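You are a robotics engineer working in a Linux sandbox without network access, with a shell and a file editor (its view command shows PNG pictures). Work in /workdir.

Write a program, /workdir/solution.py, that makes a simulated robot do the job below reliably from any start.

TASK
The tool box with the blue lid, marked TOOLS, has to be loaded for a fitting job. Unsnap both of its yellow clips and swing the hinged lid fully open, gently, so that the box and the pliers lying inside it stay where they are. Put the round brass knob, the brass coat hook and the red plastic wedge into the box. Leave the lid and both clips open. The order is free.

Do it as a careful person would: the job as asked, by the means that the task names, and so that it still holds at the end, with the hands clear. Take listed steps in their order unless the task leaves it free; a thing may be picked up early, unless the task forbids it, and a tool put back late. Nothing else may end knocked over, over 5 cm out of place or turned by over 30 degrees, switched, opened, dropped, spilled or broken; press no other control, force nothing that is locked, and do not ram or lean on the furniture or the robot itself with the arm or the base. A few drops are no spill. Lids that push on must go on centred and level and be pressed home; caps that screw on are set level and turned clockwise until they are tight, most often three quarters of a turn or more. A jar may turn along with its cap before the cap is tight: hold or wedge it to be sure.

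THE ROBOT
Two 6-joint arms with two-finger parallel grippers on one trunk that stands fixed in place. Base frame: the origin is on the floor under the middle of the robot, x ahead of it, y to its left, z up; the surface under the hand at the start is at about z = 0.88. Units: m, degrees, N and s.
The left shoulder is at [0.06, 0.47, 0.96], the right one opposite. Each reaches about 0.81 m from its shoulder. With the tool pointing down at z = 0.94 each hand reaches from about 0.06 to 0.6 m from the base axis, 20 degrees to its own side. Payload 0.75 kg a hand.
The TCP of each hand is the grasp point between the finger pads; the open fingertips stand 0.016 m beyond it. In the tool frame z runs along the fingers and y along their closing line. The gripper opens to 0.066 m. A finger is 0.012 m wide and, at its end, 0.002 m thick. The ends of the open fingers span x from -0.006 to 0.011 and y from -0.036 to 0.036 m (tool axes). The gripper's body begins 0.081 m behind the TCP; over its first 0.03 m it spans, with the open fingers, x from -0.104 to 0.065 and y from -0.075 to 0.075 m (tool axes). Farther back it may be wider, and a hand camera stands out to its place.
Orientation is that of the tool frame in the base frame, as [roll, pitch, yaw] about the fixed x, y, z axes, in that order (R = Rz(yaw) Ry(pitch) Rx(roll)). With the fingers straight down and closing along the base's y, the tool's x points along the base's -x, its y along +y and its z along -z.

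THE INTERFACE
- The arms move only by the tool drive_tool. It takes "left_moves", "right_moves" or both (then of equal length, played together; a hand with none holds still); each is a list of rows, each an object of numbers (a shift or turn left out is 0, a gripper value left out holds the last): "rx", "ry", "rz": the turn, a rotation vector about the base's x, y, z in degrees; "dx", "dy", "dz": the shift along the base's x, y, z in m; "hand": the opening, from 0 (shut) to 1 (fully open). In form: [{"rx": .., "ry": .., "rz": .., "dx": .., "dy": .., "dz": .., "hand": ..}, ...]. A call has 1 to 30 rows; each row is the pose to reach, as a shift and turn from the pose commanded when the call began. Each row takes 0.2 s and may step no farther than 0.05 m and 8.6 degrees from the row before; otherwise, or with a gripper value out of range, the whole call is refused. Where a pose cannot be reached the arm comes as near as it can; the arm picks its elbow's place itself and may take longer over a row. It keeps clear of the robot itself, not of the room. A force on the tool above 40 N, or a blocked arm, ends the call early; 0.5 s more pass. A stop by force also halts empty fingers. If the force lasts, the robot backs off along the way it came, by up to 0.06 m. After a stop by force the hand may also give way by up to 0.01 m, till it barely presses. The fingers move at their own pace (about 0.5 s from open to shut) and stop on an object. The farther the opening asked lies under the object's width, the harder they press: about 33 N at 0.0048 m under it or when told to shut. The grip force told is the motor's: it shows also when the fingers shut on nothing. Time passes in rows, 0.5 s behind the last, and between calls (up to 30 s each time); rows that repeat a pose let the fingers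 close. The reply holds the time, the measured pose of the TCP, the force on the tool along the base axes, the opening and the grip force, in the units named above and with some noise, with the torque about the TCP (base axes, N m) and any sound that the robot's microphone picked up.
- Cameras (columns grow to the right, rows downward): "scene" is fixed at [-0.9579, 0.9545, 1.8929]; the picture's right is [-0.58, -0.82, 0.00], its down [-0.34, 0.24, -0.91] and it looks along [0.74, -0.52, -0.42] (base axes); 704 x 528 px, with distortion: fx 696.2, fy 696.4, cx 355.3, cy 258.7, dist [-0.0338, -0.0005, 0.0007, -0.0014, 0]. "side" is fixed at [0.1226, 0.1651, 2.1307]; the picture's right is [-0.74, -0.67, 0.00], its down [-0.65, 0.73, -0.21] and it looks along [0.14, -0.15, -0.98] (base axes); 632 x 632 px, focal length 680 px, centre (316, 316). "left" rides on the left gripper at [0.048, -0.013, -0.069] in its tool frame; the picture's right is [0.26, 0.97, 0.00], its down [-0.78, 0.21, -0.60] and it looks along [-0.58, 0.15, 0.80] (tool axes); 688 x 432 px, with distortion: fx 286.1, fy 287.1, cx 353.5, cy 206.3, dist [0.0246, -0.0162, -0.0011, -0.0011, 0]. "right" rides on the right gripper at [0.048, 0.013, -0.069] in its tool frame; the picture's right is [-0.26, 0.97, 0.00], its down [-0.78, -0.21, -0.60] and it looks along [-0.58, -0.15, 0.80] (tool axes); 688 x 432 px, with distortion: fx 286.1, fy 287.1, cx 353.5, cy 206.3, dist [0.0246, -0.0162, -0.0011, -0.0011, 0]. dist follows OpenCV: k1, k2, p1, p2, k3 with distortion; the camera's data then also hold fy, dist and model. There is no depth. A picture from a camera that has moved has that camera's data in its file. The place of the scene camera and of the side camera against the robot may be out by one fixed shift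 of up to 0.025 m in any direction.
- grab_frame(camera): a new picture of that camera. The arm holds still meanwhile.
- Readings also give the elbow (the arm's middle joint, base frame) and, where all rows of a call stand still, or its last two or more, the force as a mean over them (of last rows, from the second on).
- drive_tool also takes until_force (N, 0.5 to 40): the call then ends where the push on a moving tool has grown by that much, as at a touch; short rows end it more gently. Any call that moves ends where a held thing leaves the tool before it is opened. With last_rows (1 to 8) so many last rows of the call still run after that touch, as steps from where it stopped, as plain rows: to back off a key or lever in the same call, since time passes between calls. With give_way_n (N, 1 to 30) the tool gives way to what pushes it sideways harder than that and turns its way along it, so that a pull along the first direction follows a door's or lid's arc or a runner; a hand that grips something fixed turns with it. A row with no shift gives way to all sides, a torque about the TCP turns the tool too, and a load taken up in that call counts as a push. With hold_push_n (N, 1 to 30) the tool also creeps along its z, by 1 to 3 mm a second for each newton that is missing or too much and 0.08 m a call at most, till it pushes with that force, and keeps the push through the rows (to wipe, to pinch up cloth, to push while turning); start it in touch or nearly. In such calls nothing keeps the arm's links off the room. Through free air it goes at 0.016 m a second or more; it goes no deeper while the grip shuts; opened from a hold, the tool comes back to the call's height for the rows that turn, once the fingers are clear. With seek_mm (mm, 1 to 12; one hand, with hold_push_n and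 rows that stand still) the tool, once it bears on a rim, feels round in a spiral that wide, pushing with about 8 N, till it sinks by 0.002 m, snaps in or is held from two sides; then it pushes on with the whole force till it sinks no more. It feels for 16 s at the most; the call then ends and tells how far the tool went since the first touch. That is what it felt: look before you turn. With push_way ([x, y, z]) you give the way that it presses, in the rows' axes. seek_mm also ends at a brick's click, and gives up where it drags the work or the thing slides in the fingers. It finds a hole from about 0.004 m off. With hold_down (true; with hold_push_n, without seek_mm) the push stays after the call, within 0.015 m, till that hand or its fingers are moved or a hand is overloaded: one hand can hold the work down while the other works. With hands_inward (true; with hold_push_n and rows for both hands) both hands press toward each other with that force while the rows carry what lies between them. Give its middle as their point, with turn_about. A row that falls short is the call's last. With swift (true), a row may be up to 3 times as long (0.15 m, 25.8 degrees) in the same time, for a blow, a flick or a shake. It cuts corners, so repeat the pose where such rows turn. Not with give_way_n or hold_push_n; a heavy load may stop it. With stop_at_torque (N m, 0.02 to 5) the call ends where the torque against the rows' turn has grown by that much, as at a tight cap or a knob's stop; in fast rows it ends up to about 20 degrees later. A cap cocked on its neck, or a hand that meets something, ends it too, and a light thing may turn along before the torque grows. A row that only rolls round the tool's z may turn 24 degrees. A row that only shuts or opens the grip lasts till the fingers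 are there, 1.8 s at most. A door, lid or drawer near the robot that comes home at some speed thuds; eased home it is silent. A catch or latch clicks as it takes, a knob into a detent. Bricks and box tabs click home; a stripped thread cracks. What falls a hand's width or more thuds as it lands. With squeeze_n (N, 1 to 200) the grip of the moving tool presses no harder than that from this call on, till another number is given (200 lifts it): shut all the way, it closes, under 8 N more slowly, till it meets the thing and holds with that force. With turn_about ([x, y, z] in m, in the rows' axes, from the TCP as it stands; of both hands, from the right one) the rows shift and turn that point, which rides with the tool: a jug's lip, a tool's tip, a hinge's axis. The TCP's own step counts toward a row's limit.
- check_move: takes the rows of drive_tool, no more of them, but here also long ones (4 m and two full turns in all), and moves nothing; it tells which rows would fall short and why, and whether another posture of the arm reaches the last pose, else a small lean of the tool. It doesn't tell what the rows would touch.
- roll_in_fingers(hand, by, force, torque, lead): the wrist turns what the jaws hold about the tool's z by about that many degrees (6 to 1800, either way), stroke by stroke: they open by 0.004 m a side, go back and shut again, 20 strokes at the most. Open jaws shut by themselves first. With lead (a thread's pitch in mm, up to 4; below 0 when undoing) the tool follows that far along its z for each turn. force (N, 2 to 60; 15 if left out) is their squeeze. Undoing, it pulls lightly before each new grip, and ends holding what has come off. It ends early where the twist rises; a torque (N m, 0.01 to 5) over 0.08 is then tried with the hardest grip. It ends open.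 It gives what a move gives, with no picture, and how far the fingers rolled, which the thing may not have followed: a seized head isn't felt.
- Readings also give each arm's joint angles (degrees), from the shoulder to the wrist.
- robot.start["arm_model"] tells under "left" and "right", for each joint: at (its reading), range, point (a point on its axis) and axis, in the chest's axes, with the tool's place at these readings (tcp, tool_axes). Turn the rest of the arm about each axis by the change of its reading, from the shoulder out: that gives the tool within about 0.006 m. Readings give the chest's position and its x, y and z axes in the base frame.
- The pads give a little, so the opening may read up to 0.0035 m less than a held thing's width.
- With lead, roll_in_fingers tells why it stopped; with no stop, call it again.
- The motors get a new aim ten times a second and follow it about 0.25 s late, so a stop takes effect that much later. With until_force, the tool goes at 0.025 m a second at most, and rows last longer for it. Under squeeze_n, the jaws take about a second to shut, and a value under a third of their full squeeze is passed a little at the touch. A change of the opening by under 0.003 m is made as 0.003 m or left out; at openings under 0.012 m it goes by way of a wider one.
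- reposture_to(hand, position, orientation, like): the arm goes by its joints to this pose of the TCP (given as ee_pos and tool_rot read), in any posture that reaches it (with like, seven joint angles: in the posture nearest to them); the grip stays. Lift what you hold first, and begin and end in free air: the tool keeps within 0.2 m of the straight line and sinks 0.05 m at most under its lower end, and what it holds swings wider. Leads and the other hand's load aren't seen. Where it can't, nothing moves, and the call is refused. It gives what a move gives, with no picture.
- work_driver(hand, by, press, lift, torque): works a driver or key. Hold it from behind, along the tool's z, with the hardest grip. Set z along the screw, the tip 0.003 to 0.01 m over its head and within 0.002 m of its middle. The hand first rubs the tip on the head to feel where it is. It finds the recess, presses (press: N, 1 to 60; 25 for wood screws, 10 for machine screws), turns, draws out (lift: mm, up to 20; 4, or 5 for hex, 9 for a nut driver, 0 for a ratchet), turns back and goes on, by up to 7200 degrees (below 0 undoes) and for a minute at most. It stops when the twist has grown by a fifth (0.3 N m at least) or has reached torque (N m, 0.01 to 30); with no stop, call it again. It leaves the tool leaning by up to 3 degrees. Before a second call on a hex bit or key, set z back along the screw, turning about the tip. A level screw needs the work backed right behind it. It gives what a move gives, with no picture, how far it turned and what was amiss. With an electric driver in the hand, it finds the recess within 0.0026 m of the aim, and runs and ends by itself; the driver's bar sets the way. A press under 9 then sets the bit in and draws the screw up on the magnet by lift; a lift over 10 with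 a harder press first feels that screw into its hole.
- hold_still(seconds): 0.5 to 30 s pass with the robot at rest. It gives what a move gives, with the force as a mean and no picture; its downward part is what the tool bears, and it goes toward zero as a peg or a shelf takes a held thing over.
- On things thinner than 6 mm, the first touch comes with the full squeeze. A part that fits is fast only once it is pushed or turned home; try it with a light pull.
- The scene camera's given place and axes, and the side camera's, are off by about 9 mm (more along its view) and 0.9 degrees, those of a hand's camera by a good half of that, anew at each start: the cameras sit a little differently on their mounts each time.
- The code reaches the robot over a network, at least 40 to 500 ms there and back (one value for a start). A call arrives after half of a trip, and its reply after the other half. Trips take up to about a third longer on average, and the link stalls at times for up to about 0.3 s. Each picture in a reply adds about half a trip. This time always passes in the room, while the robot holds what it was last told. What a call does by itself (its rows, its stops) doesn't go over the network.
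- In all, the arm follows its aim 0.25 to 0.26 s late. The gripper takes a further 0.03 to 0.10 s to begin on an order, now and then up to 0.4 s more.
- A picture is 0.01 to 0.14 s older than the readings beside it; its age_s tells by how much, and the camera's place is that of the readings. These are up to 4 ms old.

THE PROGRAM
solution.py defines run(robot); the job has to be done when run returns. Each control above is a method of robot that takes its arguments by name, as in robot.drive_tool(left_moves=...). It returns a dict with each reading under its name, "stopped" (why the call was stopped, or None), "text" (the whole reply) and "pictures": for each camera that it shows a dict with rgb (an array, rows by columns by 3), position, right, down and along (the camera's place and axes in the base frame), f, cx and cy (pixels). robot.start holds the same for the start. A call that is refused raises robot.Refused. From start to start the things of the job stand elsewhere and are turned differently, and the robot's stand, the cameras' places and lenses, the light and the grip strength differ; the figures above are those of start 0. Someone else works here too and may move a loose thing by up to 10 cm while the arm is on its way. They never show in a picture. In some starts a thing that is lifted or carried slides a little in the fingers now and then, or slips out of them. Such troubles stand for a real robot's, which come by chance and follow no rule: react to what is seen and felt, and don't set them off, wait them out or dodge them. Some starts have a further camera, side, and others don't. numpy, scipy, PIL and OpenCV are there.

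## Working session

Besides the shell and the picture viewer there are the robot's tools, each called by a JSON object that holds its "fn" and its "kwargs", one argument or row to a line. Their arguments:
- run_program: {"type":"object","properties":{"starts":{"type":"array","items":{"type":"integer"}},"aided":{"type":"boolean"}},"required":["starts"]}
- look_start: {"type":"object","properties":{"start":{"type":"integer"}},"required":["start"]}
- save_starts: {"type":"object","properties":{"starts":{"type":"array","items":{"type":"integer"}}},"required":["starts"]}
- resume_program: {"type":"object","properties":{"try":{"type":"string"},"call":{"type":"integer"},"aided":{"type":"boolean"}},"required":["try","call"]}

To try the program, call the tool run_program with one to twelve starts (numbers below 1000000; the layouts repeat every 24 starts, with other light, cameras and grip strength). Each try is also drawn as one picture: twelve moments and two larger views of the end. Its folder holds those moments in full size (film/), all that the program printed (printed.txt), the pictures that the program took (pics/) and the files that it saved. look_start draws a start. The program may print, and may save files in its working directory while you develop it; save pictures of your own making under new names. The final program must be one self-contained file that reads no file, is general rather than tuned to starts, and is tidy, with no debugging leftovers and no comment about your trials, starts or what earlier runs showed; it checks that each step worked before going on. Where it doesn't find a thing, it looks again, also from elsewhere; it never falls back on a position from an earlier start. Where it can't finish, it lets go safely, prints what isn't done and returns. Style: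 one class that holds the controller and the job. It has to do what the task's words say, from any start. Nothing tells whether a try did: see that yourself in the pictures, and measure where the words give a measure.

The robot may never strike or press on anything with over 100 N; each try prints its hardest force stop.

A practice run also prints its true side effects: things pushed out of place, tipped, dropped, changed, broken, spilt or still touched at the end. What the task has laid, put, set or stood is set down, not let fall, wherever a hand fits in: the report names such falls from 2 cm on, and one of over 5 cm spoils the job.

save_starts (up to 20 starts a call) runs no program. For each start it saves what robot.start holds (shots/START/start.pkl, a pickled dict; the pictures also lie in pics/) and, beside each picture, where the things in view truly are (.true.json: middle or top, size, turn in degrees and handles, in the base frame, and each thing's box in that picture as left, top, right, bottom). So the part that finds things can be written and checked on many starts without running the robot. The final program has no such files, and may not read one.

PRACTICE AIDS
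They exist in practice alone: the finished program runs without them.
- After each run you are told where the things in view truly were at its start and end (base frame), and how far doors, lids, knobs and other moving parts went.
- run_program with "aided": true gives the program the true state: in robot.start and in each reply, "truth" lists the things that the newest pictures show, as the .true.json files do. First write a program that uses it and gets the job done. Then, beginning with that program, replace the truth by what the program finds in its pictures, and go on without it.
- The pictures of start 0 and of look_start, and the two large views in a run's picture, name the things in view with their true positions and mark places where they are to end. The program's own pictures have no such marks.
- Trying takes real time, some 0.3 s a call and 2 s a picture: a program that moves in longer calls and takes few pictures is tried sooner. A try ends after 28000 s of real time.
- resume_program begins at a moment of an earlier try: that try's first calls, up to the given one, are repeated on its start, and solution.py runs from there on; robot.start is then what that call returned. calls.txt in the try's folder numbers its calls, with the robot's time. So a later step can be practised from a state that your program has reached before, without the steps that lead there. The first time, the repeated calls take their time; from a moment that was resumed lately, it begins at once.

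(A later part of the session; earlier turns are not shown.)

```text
truly, at the start (base frame, m): tool box left latch middle [0.232, 0.07, 1.006], turned to 0.0 degrees (shut 0.0, open 90.0); tool box right latch middle [0.232, -0.17, 1.006], turned to 0.0 degrees (shut 0.0, open 90.0); tool box lid middle [0.349, -0.05, 1.048], turned to -0.0 degrees (shut 0.0, open 100.0); cabinet knob middle [0.282, -0.353, 0.892], turned 7.0 degrees; tool box middle [0.351, -0.05, 0.96], turned -90.0 degrees; coat hook middle [0.327, 0.326, 0.887], turned 19.0 degrees; levelling wedge middle [0.46, -0.4, 0.887], turned 56.0 degrees; screw cup middle [0.311, 0.51, 0.92], turned -90.0 degrees; parts cup middle [0.37, -0.61, 0.92], turned -90.0 degrees; large angle bracket middle [0.635, -0.415, 1.102], turned 9.0 degrees; small angle bracket middle [0.617, -0.316, 1.098], turned -86.0 degrees; small wire connector drawer middle [0.667, 0.428, 1.202], slid to 0.0 (shut 0.0, open 0.111); tiny wire connector drawer middle [0.667, 0.524, 1.202], slid to 0.0 (shut 0.0, open 0.111); large angle bracket drawer middle [0.667, -0.432, 1.1], slid to 0.0 (shut 0.0, open 0.111); small metric fluted dowel drawer middle [0.667, 0.428, 1.1], slid to 0.0 (shut 0.0, open 0.111); tiny metric fluted dowel drawer middle [0.667, 0.524, 1.1], slid to 0.0 (shut 0.0, open 0.111)
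truly, at the end (base frame, m): tool box left latch middle [0.231, 0.076, 1.0], turned to 90.0 degrees (shut 0.0, open 90.0); tool box right latch middle [0.231, -0.176, 1.0], turned to 90.0 degrees (shut 0.0, open 90.0); tool box lid middle [0.48, -0.049, 1.143], turned to 100.0 degrees (shut 0.0, open 100.0); cabinet knob middle [0.38, -0.17, 0.897], turned -154.0 degrees; tool box middle [0.35, -0.05, 0.96], turned -90.0 degrees; coat hook middle [0.362, 0.083, 0.892], turned 88.0 degrees; levelling wedge middle [0.315, -0.174, 0.892], turned 122.0 degrees; pliers middle [0.342, -0.05, 0.893], turned -90.0 degrees; screw cup middle [0.311, 0.51, 0.92], turned -90.0 degrees; parts cup middle [0.37, -0.61, 0.92], turned -90.0 degrees; large angle bracket middle [0.635, -0.415, 1.102], turned 9.0 degrees; small angle bracket middle [0.617, -0.316, 1.098], turned -86.0 degrees; large angle bracket drawer middle [0.667, -0.432, 1.1], slid to 0.0 (shut 0.0, open 0.111); small metric wire connector drawer middle [0.667, -0.528, 1.1], slid to 0.0 (shut 0.0, open 0.111); small wire connector drawer middle [0.667, 0.428, 1.202], slid to 0.0 (shut 0.0, open 0.111); tiny wire connector drawer middle [0.667, 0.524, 1.202], slid to 0.0 (shut 0.0, open 0.111)
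truly, parts that move: tool box left latch turns from 0 (shut) to 90 (open) degrees: 0 at the start, 0 to 90 on the way, 90 at the end; tool box right latch turns from 0 (shut) to 90 (open) degrees: 0 at the start, 0 to 90 on the way, 90 at the end; tool box lid turns from 0 (shut) to 100 (open) degrees: -0 at the start, -0 to 100 on the way, 100 at the end; small wire connector drawer slides from 0 (shut) to 111 (open) mm: 0 at the start, 0 to 0 on the way, 0 at the end; tiny wire connector drawer slides from 0 (shut) to 111 (open) mm: 0 at the start, 0 to 0 on the way, 0 at the end; large angle bracket drawer slides from 0 (shut) to 111 (open) mm: 0 at the start, 0 to 0 on the way, 0 at the end; small metric fluted dowel drawer slides from 0 (shut) to 111 (open) mm: 0 at the start, 0 to 0 on the way, 0 at the end; tiny metric fluted dowel drawer slides from 0 (shut) to 111 (open) mm: 0 at the start, 0 to 0 on the way, 0 at the end
The box is open and loaded.

start 2409: the program ran to its end; ended at 304 s after 161 calls; force stops 0; side effects: none; picture: runs/050_start2409/film.png
truly, at the start (base frame, m): tool box left latch middle [0.253, 0.17, 1.006], turned to 0.0 degrees (shut 0.0, open 90.0); tool box right latch middle [0.253, -0.07, 1.006], turned to 0.0 degrees (shut 0.0, open 90.0); tool box lid middle [0.37, 0.05, 1.048], turned to -0.0 degrees (shut 0.0, open 100.0); cabinet knob middle [0.335, -0.294, 0.892], turned 89.0 degrees; tool box middle [0.372, 0.05, 0.96], turned -90.0 degrees; coat hook middle [0.405, 0.409, 0.887], turned -62.0 degrees; levelling wedge middle [0.451, -0.27, 0.887], turned -52.0 degrees; parts cup middle [0.37, -0.51, 0.92], turned -90.0 degrees; screw cup middle [0.332, 0.61, 0.92], turned -90.0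 degrees; small door bumper middle [0.641, 0.528, 1.259], turned 86.0 degrees; large angle bracket middle [0.635, -0.315, 1.102], turned 9.0 degrees; large angle bracket middle [0.633, -0.351, 1.102], turned -172.0 degrees; medium wire connector drawer middle [0.667, 0.432, 1.202], slid to 0.0 (shut 0.0, open 0.111); medium metric fluted dowel drawer middle [0.667, 0.432, 1.1], slid to -0.0 (shut 0.0, open 0.111); small wire connector drawer middle [0.667, 0.528, 1.202], slid to 0.0 (shut 0.0, open 0.111); small metric wire connector drawer middle [0.667, -0.428, 1.1], slid to 0.0 (shut 0.0, open 0.111)
truly, at the end (base frame, m): tool box left latch middle [0.254, 0.176, 1.0], turned to 90.0 degrees (shut 0.0, open 90.0); tool box right latch middle [0.254, -0.077, 1.0], turned to 90.0 degrees (shut 0.0, open 90.0); tool box lid middle [0.503, 0.05, 1.143], turned to 100.0 degrees (shut 0.0, open 100.0); cabinet knob middle [0.421, 0.003, 0.897], turned -17.0 degrees; tool box middle [0.373, 0.05, 0.96], turned -90.0 degrees; coat hook middle [0.372, 0.183, 0.892], turned 87.0 degrees; levelling wedge middle [0.412, -0.073, 0.892], turned 68.0 degrees; pliers middle [0.365, 0.049, 0.893], turned -90.0 degrees; parts cup middle [0.37, -0.51, 0.92], turned -90.0 degrees; screw cup middle [0.332, 0.61, 0.92], turned -90.0 degrees; small door bumper middle [0.641, 0.528, 1.259], turned 86.0 degrees; large angle bracket middle [0.633, -0.351, 1.102], turned -172.0 degrees; large angle bracket middle [0.635, -0.315, 1.102], turned 9.0 degrees; medium wire connector drawer middle [0.667, 0.432, 1.202], slid to 0.0 (shut 0.0, open 0.111); medium metric fluted dowel drawer middle [0.667, 0.432, 1.1], slid to -0.0 (shut 0.0, open 0.111); small metric wire connector drawer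 middle [0.667, -0.428, 1.1], slid to 0.0 (shut 0.0, open 0.111)
truly, parts that move: tool box left latch turns from 0 (shut) to 90 (open) degrees: 0 at the start, 0 to 90 on the way, 90 at the end; tool box right latch turns from 0 (shut) to 90 (open) degrees: 0 at the start, 0 to 90 on the way, 90 at the end; tool box lid turns from 0 (shut) to 100 (open) degrees: -0 at the start, -0 to 100 on the way, 100 at the end; medium wire connector drawer slides from 0 (shut) to 111 (open) mm: 0 at the start, 0 to 0 on the way, 0 at the end; medium metric fluted dowel drawer slides from 0 (shut) to 111 (open) mm: -0 at the start, -0 to -0 on the way, -0 at the end; small wire connector drawer slides from 0 (shut) to 111 (open) mm: 0 at the start, 0 to 0 on the way, 0 at the end; small metric wire connector drawer slides from 0 (shut) to 111 (open) mm: 0 at the start, 0 to 0 on the way, 0 at the end; small door bumper drawer slides from 0 (shut) to 111 (open) mm: -0 at the start, -0 to -0 on the way, -0 at the end
The box is open and loaded.

start 2414: the program ran to its end; ended at 288 s after 167 calls; force stops 0; side effects: none; picture: runs/050_start2414/film.png
truly, at the start (base frame, m): tool box left latch middle [0.291, 0.059, 1.006], turned to 0.0 degrees (shut 0.0, open 90.0); tool box right latch middle [0.291, -0.181, 1.006], turned to 0.0 degrees (shut 0.0, open 90.0); tool box lid middle [0.408, -0.061, 1.048], turned to -0.0 degrees (shut 0.0, open 100.0); cabinet knob middle [0.327, -0.348, 0.892], turned 36.0 degrees; tool box middle [0.41, -0.061, 0.96], turned -90.0 degrees; coat hook middle [0.416, 0.363, 0.887], turned 57.0 degrees; levelling wedge middle [0.426, -0.391, 0.887], turned 136.0 degrees; screw cup middle [0.37, 0.499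, 0.92], turned -90.0 degrees; parts cup middle [0.37, -0.56, 0.92], turned -90.0 degrees; large angle bracket middle [0.635, -0.365, 1.102], turned 9.0 degrees; small wire connector drawer middle [0.667, 0.478, 1.202], slid to 0.0 (shut 0.0, open 0.111); small metric wire connector drawer middle [0.667, -0.478, 1.1], slid to 0.0 (shut 0.0, open 0.111); small metric fluted dowel drawer middle [0.667, 0.478, 1.1], slid to 0.0 (shut 0.0, open 0.111); medium wire connector drawer middle [0.667, 0.382, 1.202], slid to 0.0 (shut 0.0, open 0.111); large angle bracket drawer middle [0.667, -0.382, 1.1], slid to 0.0 (shut 0.0, open 0.111); medium metric fluted dowel drawer middle [0.667, 0.382, 1.1], slid to -0.0 (shut 0.0, open 0.111)
truly, at the end (base frame, m): tool box left latch middle [0.291, 0.064, 1.0], turned to 90.0 degrees (shut 0.0, open 90.0); tool box right latch middle [0.293, -0.188, 1.0], turned to 90.0 degrees (shut 0.0, open 90.0); tool box lid middle [0.541, -0.06, 1.143], turned to 100.0 degrees (shut 0.0, open 100.0); cabinet knob middle [0.372, 0.064, 0.897], turned 57.0 degrees; tool box middle [0.411, -0.061, 0.96], turned -90.0 degrees; coat hook middle [0.432, 0.068, 0.892], turned 90.0 degrees; levelling wedge middle [0.383, -0.192, 0.892], turned 150.0 degrees; pliers middle [0.403, -0.062, 0.893], turned -90.0 degrees; screw cup middle [0.37, 0.499, 0.92], turned -90.0 degrees; parts cup middle [0.37, -0.56, 0.92], turned -90.0 degrees; large angle bracket middle [0.635, -0.365, 1.102], turned 9.0 degrees; small metric wire connector drawer middle [0.667, -0.478, 1.1], slid to 0.0 (shut 0.0, open 0.111); small wire connector drawer middle [0.667, 0.478, 1.202], slid to 0.0 (shut 0.0, open 0.111); small metric fluted dowel drawer middle [0.667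, 0.478, 1.1], slid to 0.0 (shut 0.0, open 0.111); large angle bracket drawer middle [0.667, -0.382, 1.1], slid to 0.0 (shut 0.0, open 0.111); large metric wire connector drawer middle [0.667, -0.574, 1.1], slid to 0.0 (shut 0.0, open 0.111)
truly, parts that move: tool box left latch turns from 0 (shut) to 90 (open) degrees: 0 at the start, 0 to 90 on the way, 90 at the end; tool box right latch turns from 0 (shut) to 90 (open) degrees: 0 at the start, 0 to 90 on the way, 90 at the end; tool box lid turns from 0 (shut) to 100 (open) degrees: -0 at the start, -0 to 100 on the way, 100 at the end; small wire connector drawer slides from 0 (shut) to 111 (open) mm: 0 at the start, 0 to 0 on the way, 0 at the end; small metric wire connector drawer slides from 0 (shut) to 111 (open) mm: 0 at the start, 0 to 0 on the way, 0 at the end; small metric fluted dowel drawer slides from 0 (shut) to 111 (open) mm: 0 at the start, 0 to 0 on the way, 0 at the end; medium wire connector drawer slides from 0 (shut) to 111 (open) mm: 0 at the start, 0 to 0 on the way, 0 at the end; large angle bracket drawer slides from 0 (shut) to 111 (open) mm: 0 at the start, 0 to 0 on the way, 0 at the end
The box is open and loaded.

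start 2415: the program ran to its end; ended at 293 s after 167 calls; force stops 0; side effects: none; picture: runs/050_start2415/film.png
truly, at the start (base frame, m): tool box left latch middle [0.291, 0.209, 1.006], turned to 0.0 degrees (shut 0.0, open 90.0); tool box right latch middle [0.291, -0.031, 1.006], turned to 0.0 degrees (shut 0.0, open 90.0); tool box lid middle [0.408, 0.089, 1.048], turned to -0.0 degrees (shut 0.0, open 100.0); cabinet knob middle [0.4, -0.189, 0.892], turned -77.0 degrees; tool box middle [0.41, 0.089, 0.96], turned -90.0 degrees; coat hook middle [0.304, 0.416, 0.887], turned 167.0 degrees; levelling wedge middle [0.392, -0.322, 0.887], turned 162.0 degrees; parts cup middle [0.37, -0.51, 0.92], turned -90.0 degrees; screw cup middle [0.37, 0.649, 0.92], turned -90.0 degrees; medium door bumper middle [0.619, 0.416, 1.26], turned -100.0 degrees; large angle bracket middle [0.635, -0.315, 1.102], turned 9.0 degrees; large angle bracket middle [0.633, -0.351, 1.102], turned -172.0 degrees; medium wire connector drawer middle [0.667, 0.432, 1.202], slid to 0.0 (shut 0.0, open 0.111); medium metric fluted dowel drawer middle [0.667, 0.432, 1.1], slid to -0.0 (shut 0.0, open 0.111); small wire connector drawer middle [0.667, 0.528, 1.202], slid to 0.0 (shut 0.0, open 0.111); small metric wire connector drawer middle [0.667, -0.428, 1.1], slid to 0.0 (shut 0.0, open 0.111)
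truly, at the end (base frame, m): tool box left latch middle [0.288, 0.217, 1.0], turned to 90.0 degrees (shut 0.0, open 90.0); tool box right latch middle [0.288, -0.035, 1.0], turned to 90.0 degrees (shut 0.0, open 90.0); tool box lid middle [0.538, 0.091, 1.143], turned to 100.0 degrees (shut 0.0, open 100.0); cabinet knob middle [0.47, 0.072, 0.897], turned -111.0 degrees; tool box middle [0.407, 0.091, 0.96], turned -90.0 degrees; coat hook middle [0.405, 0.22, 0.892], turned 89.0 degrees; levelling wedge middle [0.459, -0.012, 0.892], turned 84.0 degrees; pliers middle [0.399, 0.09, 0.893], turned -90.0 degrees; parts cup middle [0.37, -0.51, 0.92], turned -90.0 degrees; screw cup middle [0.37, 0.649, 0.92], turned -90.0 degrees; medium door bumper middle [0.619, 0.416, 1.26], turned -100.0 degrees; medium wire connector drawer middle [0.667, 0.432, 1.202], slid to 0.0 (shut 0.0, open 0.111); medium metric fluted dowel drawer middle [0.667, 0.432, 1.1], slid to -0.0 (shut 0.0, open 0.111); small wire connector drawer middle [0.667, 0.528, 1.202], slid to 0.0 (shut 0.0, open 0.111); large angle bracket middle [0.633, -0.351, 1.102], turned -172.0 degrees; large angle bracket middle [0.635, -0.315, 1.102], turned 9.0 degrees
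truly, parts that move: tool box left latch turns from 0 (shut) to 90 (open) degrees: 0 at the start, 0 to 90 on the way, 90 at the end; tool box right latch turns from 0 (shut) to 90 (open) degrees: 0 at the start, 0 to 90 on the way, 90 at the end; tool box lid turns from 0 (shut) to 100 (open) degrees: -0 at the start, -0 to 100 on the way, 100 at the end; medium wire connector drawer slides from 0 (shut) to 111 (open) mm: 0 at the start, 0 to 0 on the way, 0 at the end; medium metric fluted dowel drawer slides from 0 (shut) to 111 (open) mm: -0 at the start, -0 to -0 on the way, -0 at the end; small wire connector drawer slides from 0 (shut) to 111 (open) mm: 0 at the start, 0 to 0 on the way, 0 at the end; small metric wire connector drawer slides from 0 (shut) to 111 (open) mm: 0 at the start, 0 to 0 on the way, 0 at the end; small door bumper drawer slides from 0 (shut) to 111 (open) mm: -0 at the start, -0 to -0 on the way, -0 at the end
The box is open and loaded.

start 2417: the program ran to its end; ended at 326 s after 170 calls; force stops 0; side effects: none; picture: runs/050_start2417/film.png
truly, at the start (base frame, m): tool box left latch middle [0.291, 0.076, 1.006], turned to 0.0 degrees (shut 0.0, open 90.0); tool box right latch middle [0.291, -0.164, 1.006], turned to 0.0 degrees (shut 0.0, open 90.0); tool box lid middle [0.408, -0.044, 1.048], turned to -0.0 degrees (shut 0.0, open 100.0); cabinet knob middle [0.266, -0.274, 0.892], turned 96.0 degrees; tool box middle [0.41, -0.044, 0.96], turned -90.0 degrees; coat hook middle [0.301, 0.364, 0.887], turned 77.0 degrees; levelling wedge middle [0.515, -0.476, 0.887], turned -25.0 degrees; screw cup middle [0.37, 0.516, 0.92], turned -90.0 degrees; parts cup middle [0.37, -0.56, 0.92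], turned -90.0 degrees; small wire connector drawer middle [0.667, 0.478, 1.202], slid to 0.0 (shut 0.0, open 0.111); small metric wire connector drawer middle [0.667, -0.478, 1.1], slid to 0.0 (shut 0.0, open 0.111); small metric fluted dowel drawer middle [0.667, 0.478, 1.1], slid to 0.0 (shut 0.0, open 0.111); medium wire connector drawer middle [0.667, 0.382, 1.202], slid to 0.0 (shut 0.0, open 0.111); medium metric fluted dowel drawer middle [0.667, 0.382, 1.1], slid to -0.0 (shut 0.0, open 0.111); large angle bracket drawer middle [0.667, -0.382, 1.1], slid to 0.0 (shut 0.0, open 0.111); small door bumper drawer middle [0.667, 0.478, 1.268], slid to -0.0 (shut 0.0, open 0.111)
truly, at the end (base frame, m): tool box left latch middle [0.289, 0.083, 1.0], turned to 90.0 degrees (shut 0.0, open 90.0); tool box right latch middle [0.288, -0.169, 1.0], turned to 90.0 degrees (shut 0.0, open 90.0); tool box lid middle [0.538, -0.044, 1.143], turned to 100.0 degrees (shut 0.0, open 100.0); cabinet knob middle [0.406, -0.175, 0.897], turned -87.0 degrees; tool box middle [0.407, -0.043, 0.96], turned -90.0 degrees; coat hook middle [0.428, 0.085, 0.892], turned 87.0 degrees; levelling wedge middle [0.462, -0.167, 0.892], turned -85.0 degrees; pliers middle [0.4, -0.044, 0.893], turned -90.0 degrees; screw cup middle [0.37, 0.516, 0.92], turned -90.0 degrees; parts cup middle [0.37, -0.56, 0.92], turned -90.0 degrees; small metric wire connector drawer middle [0.667, -0.478, 1.1], slid to 0.0 (shut 0.0, open 0.111); small wire connector drawer middle [0.667, 0.478, 1.202], slid to 0.0 (shut 0.0, open 0.111); small metric fluted dowel drawer middle [0.667, 0.478, 1.1], slid to 0.0 (shut 0.0, open 0.111); large angle bracket drawer middle [0.667, -0.382, 1.1], slid to 0.0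 (shut 0.0, open 0.111); medium wire connector drawer middle [0.667, 0.382, 1.202], slid to 0.0 (shut 0.0, open 0.111); large metric wire connector drawer middle [0.667, -0.574, 1.1], slid to 0.0 (shut 0.0, open 0.111)
truly, parts that move: tool box left latch turns from 0 (shut) to 90 (open) degrees: 0 at the start, 0 to 90 on the way, 90 at the end; tool box right latch turns from 0 (shut) to 90 (open) degrees: 0 at the start, 0 to 90 on the way, 90 at the end; tool box lid turns from 0 (shut) to 100 (open) degrees: -0 at the start, -0 to 100 on the way, 100 at the end; small wire connector drawer slides from 0 (shut) to 111 (open) mm: 0 at the start, 0 to 0 on the way, 0 at the end; small metric wire connector drawer slides from 0 (shut) to 111 (open) mm: 0 at the start, 0 to 0 on the way, 0 at the end; small metric fluted dowel drawer slides from 0 (shut) to 111 (open) mm: 0 at the start, 0 to 0 on the way, 0 at the end; medium wire connector drawer slides from 0 (shut) to 111 (open) mm: 0 at the start, 0 to 0 on the way, 0 at the end; medium metric fluted dowel drawer slides from 0 (shut) to 111 (open) mm: -0 at the start, -0 to -0 on the way, -0 at the end
The box is open and loaded.

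start 2418: the program ran to its end; ended at 283 s after 165 calls; force stops 0; side effects: none; picture: runs/050_start2418/film.png
truly, at the start (base frame, m): tool box left latch middle [0.291, 0.032, 1.006], turned to 0.0 degrees (shut 0.0, open 90.0); tool box right latch middle [0.291, -0.208, 1.006], turned to 0.0 degrees (shut 0.0, open 90.0); tool box lid middle [0.408, -0.088, 1.048], turned to -0.0 degrees (shut 0.0, open 100.0); cabinet knob middle [0.325, -0.373, 0.892], turned -68.0 degrees; tool box middle [0.41, -0.088, 0.96], turned -90.0 degrees; coat hook middle [0.32, 0.307, 0.887], turned 55.0 degrees; levelling wedge middle [0.325, -0.49, 0.887], turned 114.0 degrees; screw cup middle [0.37, 0.472, 0.92], turned -90.0 degrees; parts cup middle [0.37, -0.61, 0.92], turned -90.0 degrees; small wire connector drawer middle [0.667, 0.428, 1.202], slid to 0.0 (shut 0.0, open 0.111); large angle bracket drawer middle [0.667, -0.432, 1.1], slid to 0.0 (shut 0.0, open 0.111); tiny wire connector drawer middle [0.667, 0.524, 1.202], slid to 0.0 (shut 0.0, open 0.111); small metric fluted dowel drawer middle [0.667, 0.428, 1.1], slid to 0.0 (shut 0.0, open 0.111); small metric wire connector drawer middle [0.667, -0.528, 1.1], slid to 0.0 (shut 0.0, open 0.111); tiny metric fluted dowel drawer middle [0.667, 0.524, 1.1], slid to 0.0 (shut 0.0, open 0.111); small door bumper drawer middle [0.667, 0.428, 1.268], slid to -0.0 (shut 0.0, open 0.111)
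truly, at the end (base frame, m): tool box left latch middle [0.289, 0.037, 1.0], turned to 90.0 degrees (shut 0.0, open 90.0); tool box right latch middle [0.289, -0.215, 1.0], turned to 90.0 degrees (shut 0.0, open 90.0); tool box lid middle [0.538, -0.089, 1.143], turned to 100.0 degrees (shut 0.0, open 100.0); cabinet knob middle [0.397, 0.066, 0.897], turned -71.0 degrees; tool box middle [0.408, -0.089, 0.96], turned -90.0 degrees; coat hook middle [0.455, 0.038, 0.892], turned 56.0 degrees; levelling wedge middle [0.438, -0.214, 0.892], turned 61.0 degrees; pliers middle [0.4, -0.09, 0.893], turned -90.0 degrees; screw cup middle [0.37, 0.472, 0.92], turned -90.0 degrees; parts cup middle [0.37, -0.61, 0.92], turned -90.0 degrees; large angle bracket drawer middle [0.667, -0.432, 1.1], slid to 0.0 (shut 0.0, open 0.111); small metric wire connector drawer middle [0.667, -0.528, 1.1], slid to 0.0 (shut 0.0, open 0.111); small wire connector drawer middle [0.667, 0.428, 1.202], slid to 0.0 (shut 0.0, open 0.111); tiny wire connector drawer middle [0.667, 0.524, 1.202], slid to 0.0 (shut 0.0, open 0.111); small metric fluted dowel drawer middle [0.667, 0.428, 1.1], slid to 0.0 (shut 0.0, open 0.111); tiny metric fluted dowel drawer middle [0.667, 0.524, 1.1], slid to 0.0 (shut 0.0, open 0.111)
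truly, parts that move: tool box left latch turns from 0 (shut) to 90 (open) degrees: 0 at the start, 0 to 90 on the way, 90 at the end; tool box right latch turns from 0 (shut) to 90 (open) degrees: 0 at the start, 0 to 90 on the way, 90 at the end; tool box lid turns from 0 (shut) to 100 (open) degrees: -0 at the start, -0 to 100 on the way, 100 at the end; small wire connector drawer slides from 0 (shut) to 111 (open) mm: 0 at the start, 0 to 0 on the way, 0 at the end; large angle bracket drawer slides from 0 (shut) to 111 (open) mm: 0 at the start, 0 to 0 on the way, 0 at the end; tiny wire connector drawer slides from 0 (shut) to 111 (open) mm: 0 at the start, 0 to 0 on the way, 0 at the end; small metric fluted dowel drawer slides from 0 (shut) to 111 (open) mm: 0 at the start, 0 to 0 on the way, 0 at the end; small metric wire connector drawer slides from 0 (shut) to 111 (open) mm: 0 at the start, 0 to 0 on the way, 0 at the end
The box is open and loaded.
```

```bash
cd /workdir && for d in runs/049_* runs/050_*; do echo "== $d: $(wc -l < $d/calls.txt) calls; printed: $(tr '\n' '|' < $d/printed.txt)"; grep -i -E "stop|left the|thud|slip|fell|drop" $d/calls.txt | cut -c1-220 | head -8; done; ls runs/050_start2403; head -5 runs/050_start2403/calls.txt | cut -c1-300
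```

```text
== runs/049_start2402: 186 calls; printed: The box is open and loaded.|
== runs/049_start2405: 185 calls; printed: The box is open and loaded.|
== runs/049_start2410: 183 calls; printed: The box is open and loaded.|
== runs/049_start2411: 162 calls; printed: The box is open and loaded.|
== runs/049_start2412: 190 calls; printed: Trouble with the left clip: a move was stopped in row 4 (left hand): the held thing left the tool; the commanded pose is now the measured one.|The box is open and loaded.|
== runs/049_start2413: 178 calls; printed: The box is open and loaded.|
== runs/049_start2416: 207 calls; printed: The box is open and loaded.|
== runs/049_start2419: 195 calls; printed: The box is open and loaded.|
== runs/049_start2420: 201 calls; printed: The box is open and loaded.|
== runs/049_start2421: 188 calls; printed: The box is open and loaded.|
== runs/049_start2422: 168 calls; printed: The box is open and loaded.|
== runs/049_start2423: 176 calls; printed: The box is open and loaded.|
== runs/050_start2400: 171 calls; printed: The box is open and loaded.|
== runs/050_start2401: 165 calls; printed: The box is open and loaded.|
== runs/050_start2403: 191 calls; printed: The box is open and loaded.|
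== runs/050_start2404: 169 calls; printed: The box is open and loaded.|
== runs/050_start2406: 161 calls; printed: The box is open and loaded.|
== runs/050_start2407: 168 calls; printed: The box is open and loaded.|
== runs/050_start2408: 167 calls; printed: The box is open and loaded.|
== runs/050_start2409: 161 calls; printed: The box is open and loaded.|
== runs/050_start2414: 167 calls; printed: The box is open and loaded.|
== runs/050_start2415: 167 calls; printed: The box is open and loaded.|
== runs/050_start2417: 170 calls; printed: The box is open and loaded.|
== runs/050_start2418: 165 calls; printed: The box is open and loaded.|
calls.txt
film
film.png
pics
printed.txt
solution.py
1 0.1 s grab_frame
2 0.3 s grab_frame
3 6.2 s drive_tool
4 6.3 s grab_frame
5 6.5 s grab_frame
```

View /workdir/runs/050_start2403/film.png

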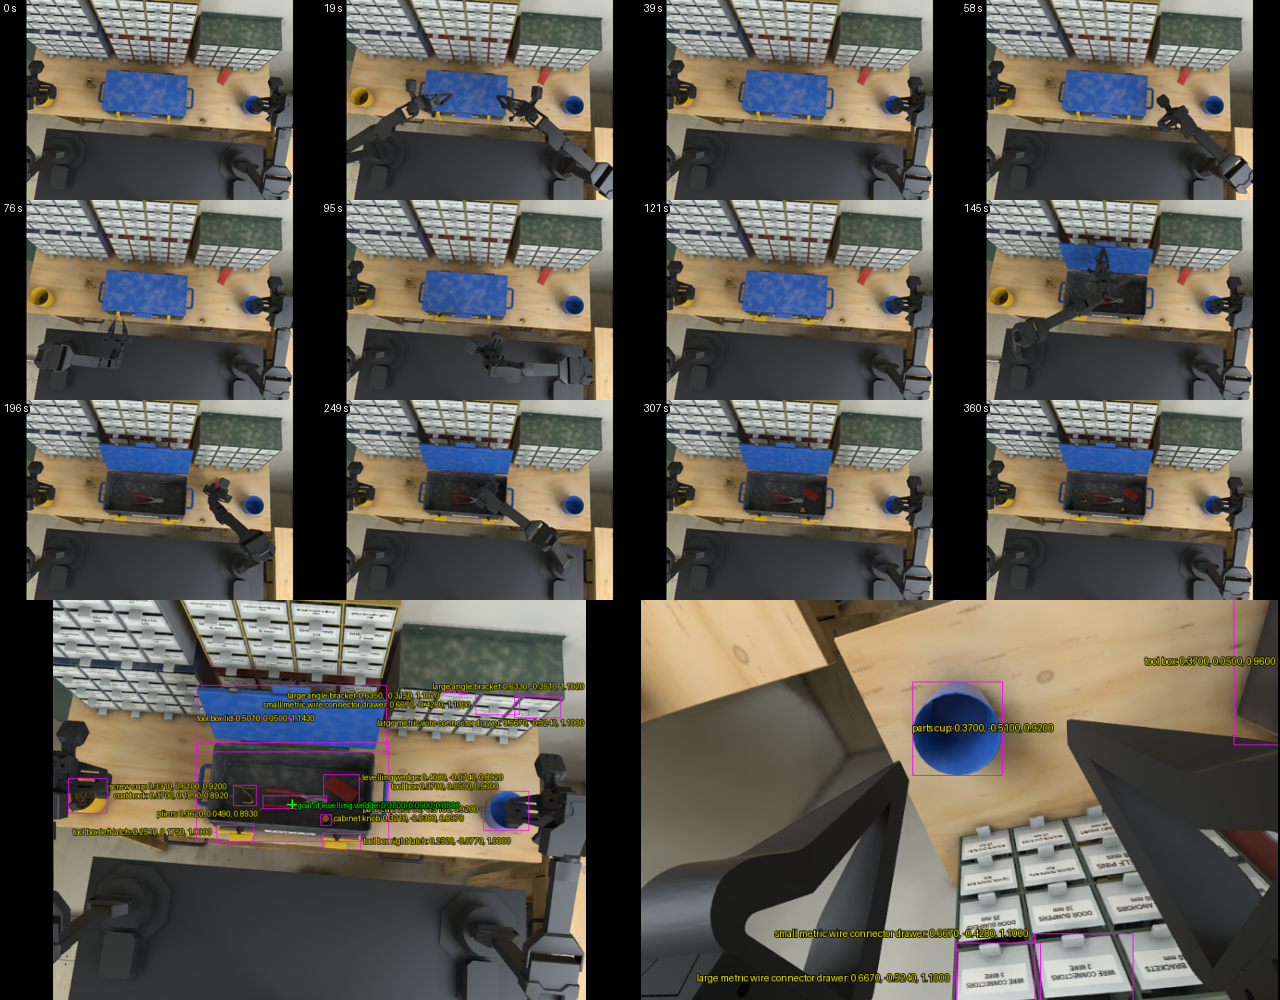

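View /workdir/runs/049_start2410/film.png

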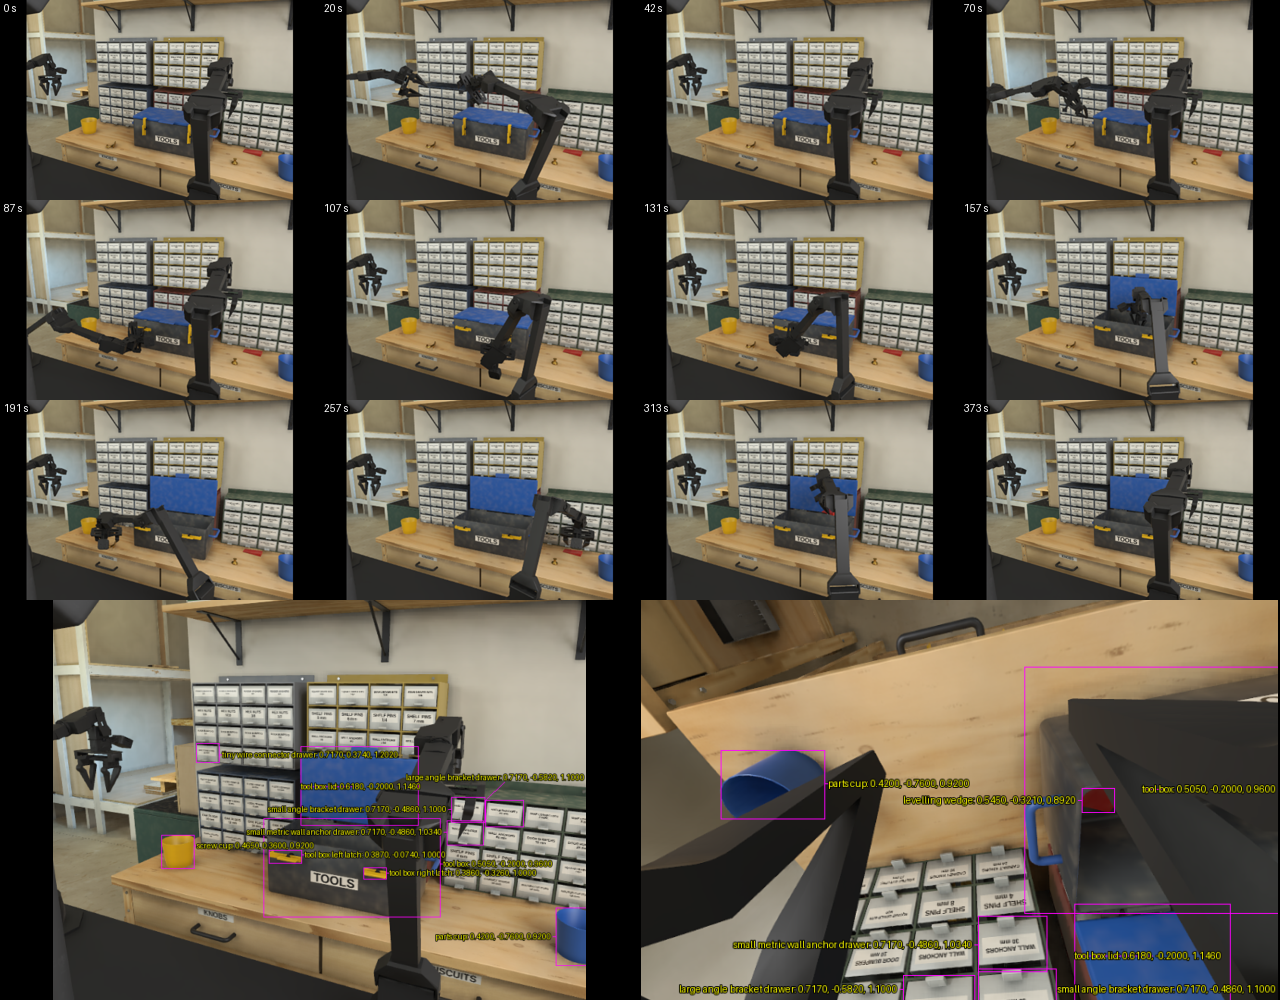

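```bash
cd /workdir && ls src dev shots | head -120; grep -n "    def " solution.py | head -120
```

```text
dev:
004_start1.sfm
004_start4.sfm
align.py
c1.png
c1236.py
c2.png
c3.png
close1.py
col.py
col2.py
crop.py
ed.py
elb.py
err.py
errfit.py
exp1.py
exp_fr.py
ff.py
fisher.py
fm.py
fric.py
fric2.py
geo1.py
gl.py
gl2.py
hist.py
inj.py
inj2.py
inj3.py
kin.py
lay.py
lay2.py
lay3.py
lays.py
lg.py
lib0.py
lib1.py
ln.py
m1.png
m2.png
mont.py
mv.py
noload.py
o1.txt
o2.txt
o_l0.txt
o_l1.txt
off.py
ortho.py
p1.py
p2.py
p3.py
p4.py
p5.py
p6.py
peek.py
ph.py
pk.py
prof.py
q1.py
q2.py
q3.py
q4.py
q5.py
q6.py
q7.py
q8.py
q9.py
r1.py
r2.py
r3.py
r4.py
r5.py
r6.py
r7.py
r8.py
r9.py
re972.py
rec.py
rec2.py
replay.py
sfm.py
sl.py
snaps.py
stretch.py
summ.py
t1.py
t2.py
t3.py
t4.py
tk.py
two.sh
v40.py
zerr.py

shots:
0
1
10
11
12
13
14
15
16
17
18
19
2
20
21
22
23
24
25
26
27
28
29
176:    def __init__(self, robot):
201:    def forward(self, hand, posture):
211:    def inverse(self, hand, tcp, axes):
225:    def slack(posture):
230:    def motors(self, hand):
234:    def posture(self, hand):
237:    def pose(self, hand):
240:    def width(self, hand):
245:    def box_frame(self, box=None):
249:    def lid_frame(self, angle, box=None):
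253:    def box_blocks(self):
267:    def room_blocks(self, without=None):
276:    def clearance(self, hand, postures, blocks, opening=FULL_OPENING, tips_down=False):
287:    def route(self, hand, goal):
294:        def free(a, b):
335:    def borne(self, hand, postures):
340:    def orders(self, hand, path):
350:    def drive(self, paths, opening=None, step=0.035):
381:    def grip(self, hand, opening):
385:    def park(self, hand):
389:    def travel(self, hand, goal):
395:    def settle(self, hand, tcp, axes, within=0.0015):
404:    def slide(self, hand, tcp, axes, step=0.012):
412:    def lower(self, hand, tcp, axes, touch):
424:    def leave_box(self, hand):
431:    def back_off(self, hand):
445:    def view(self, hand):
459:    def camera(self, view, error=None):
467:    def matches(views):
487:    def calibrate(self, views):
492:        def meet(scaled):
513:    def survey(self, scatter):
522:    def look(self, target, way, distance, hands=None):
542:    def silhouette(self, view, parts):
560:    def fingers(self, view):
566:    def drawer_fronts(self):
570:    def chroma(view):
574:    def balance(self, views):
586:    def glare(view):
591:    def evidence(self, views, colour, screens=()):
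603:    def tally(self, maps, parts):
613:    def agreement(self, maps, parts, least=60):
618:    def peaks(self, maps, height, size, count):
634:    def climb(merit, start, steps, rounds=4):
648:    def lid_parts(self, angle, box=None):
652:    def clip_parts(self, side, angle, box=None):
656:    def find_box(self, views, side=None):
662:        def clip_parts(box):
665:        def merit(box):
680:    def best_angle(self, maps, parts):
683:    def find_cups(self, views):
693:    def screens(self):
698:    def in_box(self, place):
703:    def thing_frame(self, place):
706:    def thing_parts(self, name, rest, place):
710:    def thing_blocks(self, name):
714:    def bulk(self, name):
719:    def fit_thing(self, maps, name, spot):
723:            def merit(place):
735:    def shows(self, maps, name, rest, place, share, agreement):
745:    def thing_evidence(self, views, name):
749:    def recognise(self, view, name, lenient=False):
767:    def track(self, hand, name):
777:    def locate(self, name, spots=()):
806:    def strain(self, hand, name, tcps, tools, opening):
816:    def holds(self, hand, name, place=None, press=False):
834:    def landing(self, name, holds):
847:        def rate(chosen, values):
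886:    def shifts(self, name, handover):
898:    def shifting(self, name):
926:    def view_clip(self, side, distance):
930:    def inspect_clip(self, side):
938:    def open_clip(self, side):
971:    def inspect_lid(self, hand):
982:    def inspect_box(self):
993:    def lifting_pose(self, angle, tool, gap=None):
1000:    def open_lid(self):
1029:    def hold_pose(self, name, hold, back=0.0):
1033:    def take(self, name, hold):
1054:    def check_grasp(self):
1059:    def release(self, name, hold):
1069:    def shift(self, name, plan):
1081:    def put_in(self, name, plan):
1105:    def let_go(self):
1121:    def stow(self, name):
1145:    def get_bearings(self):
1161:    def attempt(self, what, step, *arguments):
1174:    def run(self):
1177:        def do(what, step, *arguments):
```

```bash
cd /workdir && sed -n 1,64p solution.py; for d in runs/*; do n=${d##*start}; if [ $((n % 24)) -eq 10 ]; then echo $d; fi; done
```

```text
"""Opens the tool box with the blue lid and sets the knob, the coat hook and the wedge into it.

Lengths are in metres and angles in radians, in the robot's base frame. The box's own frame has
its origin on the bench under its middle, x toward the hinge and y along the hinge.
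"""
import contextlib
import itertools

import cv2
import numpy as np
from scipy.sparse.csgraph import dijkstra
from scipy.spatial.transform import Rotation

DEG = np.pi / 180
X, Y, Z = np.eye(3)
HANDS, SIDES = ("left", "right"), {1: "left", -1: "right"}
# The bench's height, its depth from the front edge to the drawers' handles, and how far those stand out.
BENCH, BENCH_DEPTH, HANDLE_DEPTH = 0.88, 0.325, 0.024
LOAD = ("wedge", "coat hook", "knob")
# The last stretch toward a thing, what each finger opens to let go of it, and the opening that lifts the lid.
APPROACH, RELEASE, LID_OPENING = 0.045, 0.006, 0.03
# The upward force (N) from which a sinking tool counts as touching something, and an arm's greatest stiffness (N/m).
TOUCH, STIFFNESS = 12.0, 3000.0
# A plan's price is counted as handy up to the first of these, and rules it out from the second on.
HANDY, BARRED = 2.5, 100.0

# The arms. A posture is six joint angles, counted the same way round on both arms.
UPPER_ARM = np.array([0.06, 0.0, 0.3])
FOREARM, WRIST_TO_TCP, TIP, FULL_OPENING = 0.3, 0.1997, 0.016, 0.066
WRIST_TO_TOOL, DOWN = np.array([Z, Y, -X]), np.array([-X, Y, -Z])
LOWEST = np.array([-170, -98, 16, -165, 14, -168]) * DEG
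HIGHEST = np.array([170, 66, 160, 165, 120, 168]) * DEG
# With the elbow straighter than this, the joints' friction shows as large forces and errors of height.
STRETCHED = 55 * DEG
MIRROR = {"left": np.ones(6), "right": np.array([-1, 1, 1, -1, 1, -1])}
REST = np.array([0, -19, 91, 0, 109, 0]) * DEG
SURVEY = np.array([
    [90, -60, 130, -75, 90, -90], [40, -25, 85, -60, 110, -95], [10, -15, 65, -60, 110, -60],
    [-25, -20, 105, -70, 35, -75], [-55, -20, 105, 5, 30, -65], [-65, 0, 85, 55, 80, -95],
    [-60, 0, 50, 15, 95, -60], [-55, -30, 100, 30, 90, 10], [-85, -10, 100, 85, 90, 90]]) * DEG
# What a joint trails its order by: against the way that it turns, and by the arm's weight.
FRICTION = np.array([0.2, 0.65, 0.4, 0.25, 0.05, 0.1]) * DEG
SAG, SAG_BY_REACH = np.array([0, 0, -0.3, 0, 0, 0]) * DEG, np.array([0, -1.6, 0, 0, 0, 0]) * DEG
# Likely size of an arm's errors: six joint zeros, then the shift and turn of its camera's mount.
ERROR_SPREAD = np.r_[np.array([0.6, 0.6, 0.6, 2.5, 2.5, 2.5]) * DEG, [0.006] * 3, [0.6 * DEG] * 3]
# The gripper as spheres (x, y, z, radius) in the tool frame; a finger's y counts from its pad.
FINGER = np.array([[x, 0.001 + 0.22 * back, TIP - back, 0.001 + 0.22 * back]
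                   for back in (0.001, 0.008, 0.016, 0.027, 0.04, 0.058, 0.078) for x in (-0.005, 0.007)])
PALM = np.array([[x, y, -0.096, 0.016] for x in (-0.01, 0.01) for y in np.linspace(-0.06, 0.06, 7)]
                + [[x, y, -0.086, 0.005] for x in (-0.02, 0.02) for y in (-0.07, 0.07)]
                + [[0.046, y, -0.078, 0.019] for y in (-0.014, 0.014)] + [[0.03, 0, -0.098, 0.022]]
                + [[-0.083, y, -0.106, 0.026] for y in (-0.008, 0.008)] + [[-0.05, 0, -0.112, 0.026]]
                + [[0, 0, z, 0.036] for z in (-0.125, -0.15, -0.175)])

# The tool box.
HALF_DEPTH, HALF_LENGTH, HEIGHT, WALL = 0.1, 0.1925, 0.16, 0.005
HINGE = np.array([0.104, 0.0, HEIGHT])
LID_RADIUS, LID_THICKNESS = 0.208, 0.016
# The lid's angle at its stop, and the one from which a hand can pass it.
LID_OPEN, LID_CLEAR = 100 * DEG, 75 * DEG
TAB_RADIUS, TAB_STEP = 0.229, 0.009
CLIP_PIVOT, CLIP_OPEN, FIN_FRONT = np.array([-0.116, 0.12, 0.12]), 90 * DEG, -0.139


runs/008_start10
runs/010_start10
runs/011_start34
runs/015_start10
runs/021_start58
runs/023_start10
runs/023_start34
runs/024_start490
runs/029_start10
runs/029_start130
runs/029_start34
runs/029_start490
runs/029_start58
runs/032_start970
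runs/032_start994
runs/033_start970
runs/033_start994
runs/034_start970
runs/034_start994
runs/035_start994
runs/037_start994
runs/038_start1210
runs/040_start994
runs/045_start1234
runs/049_start2410
```

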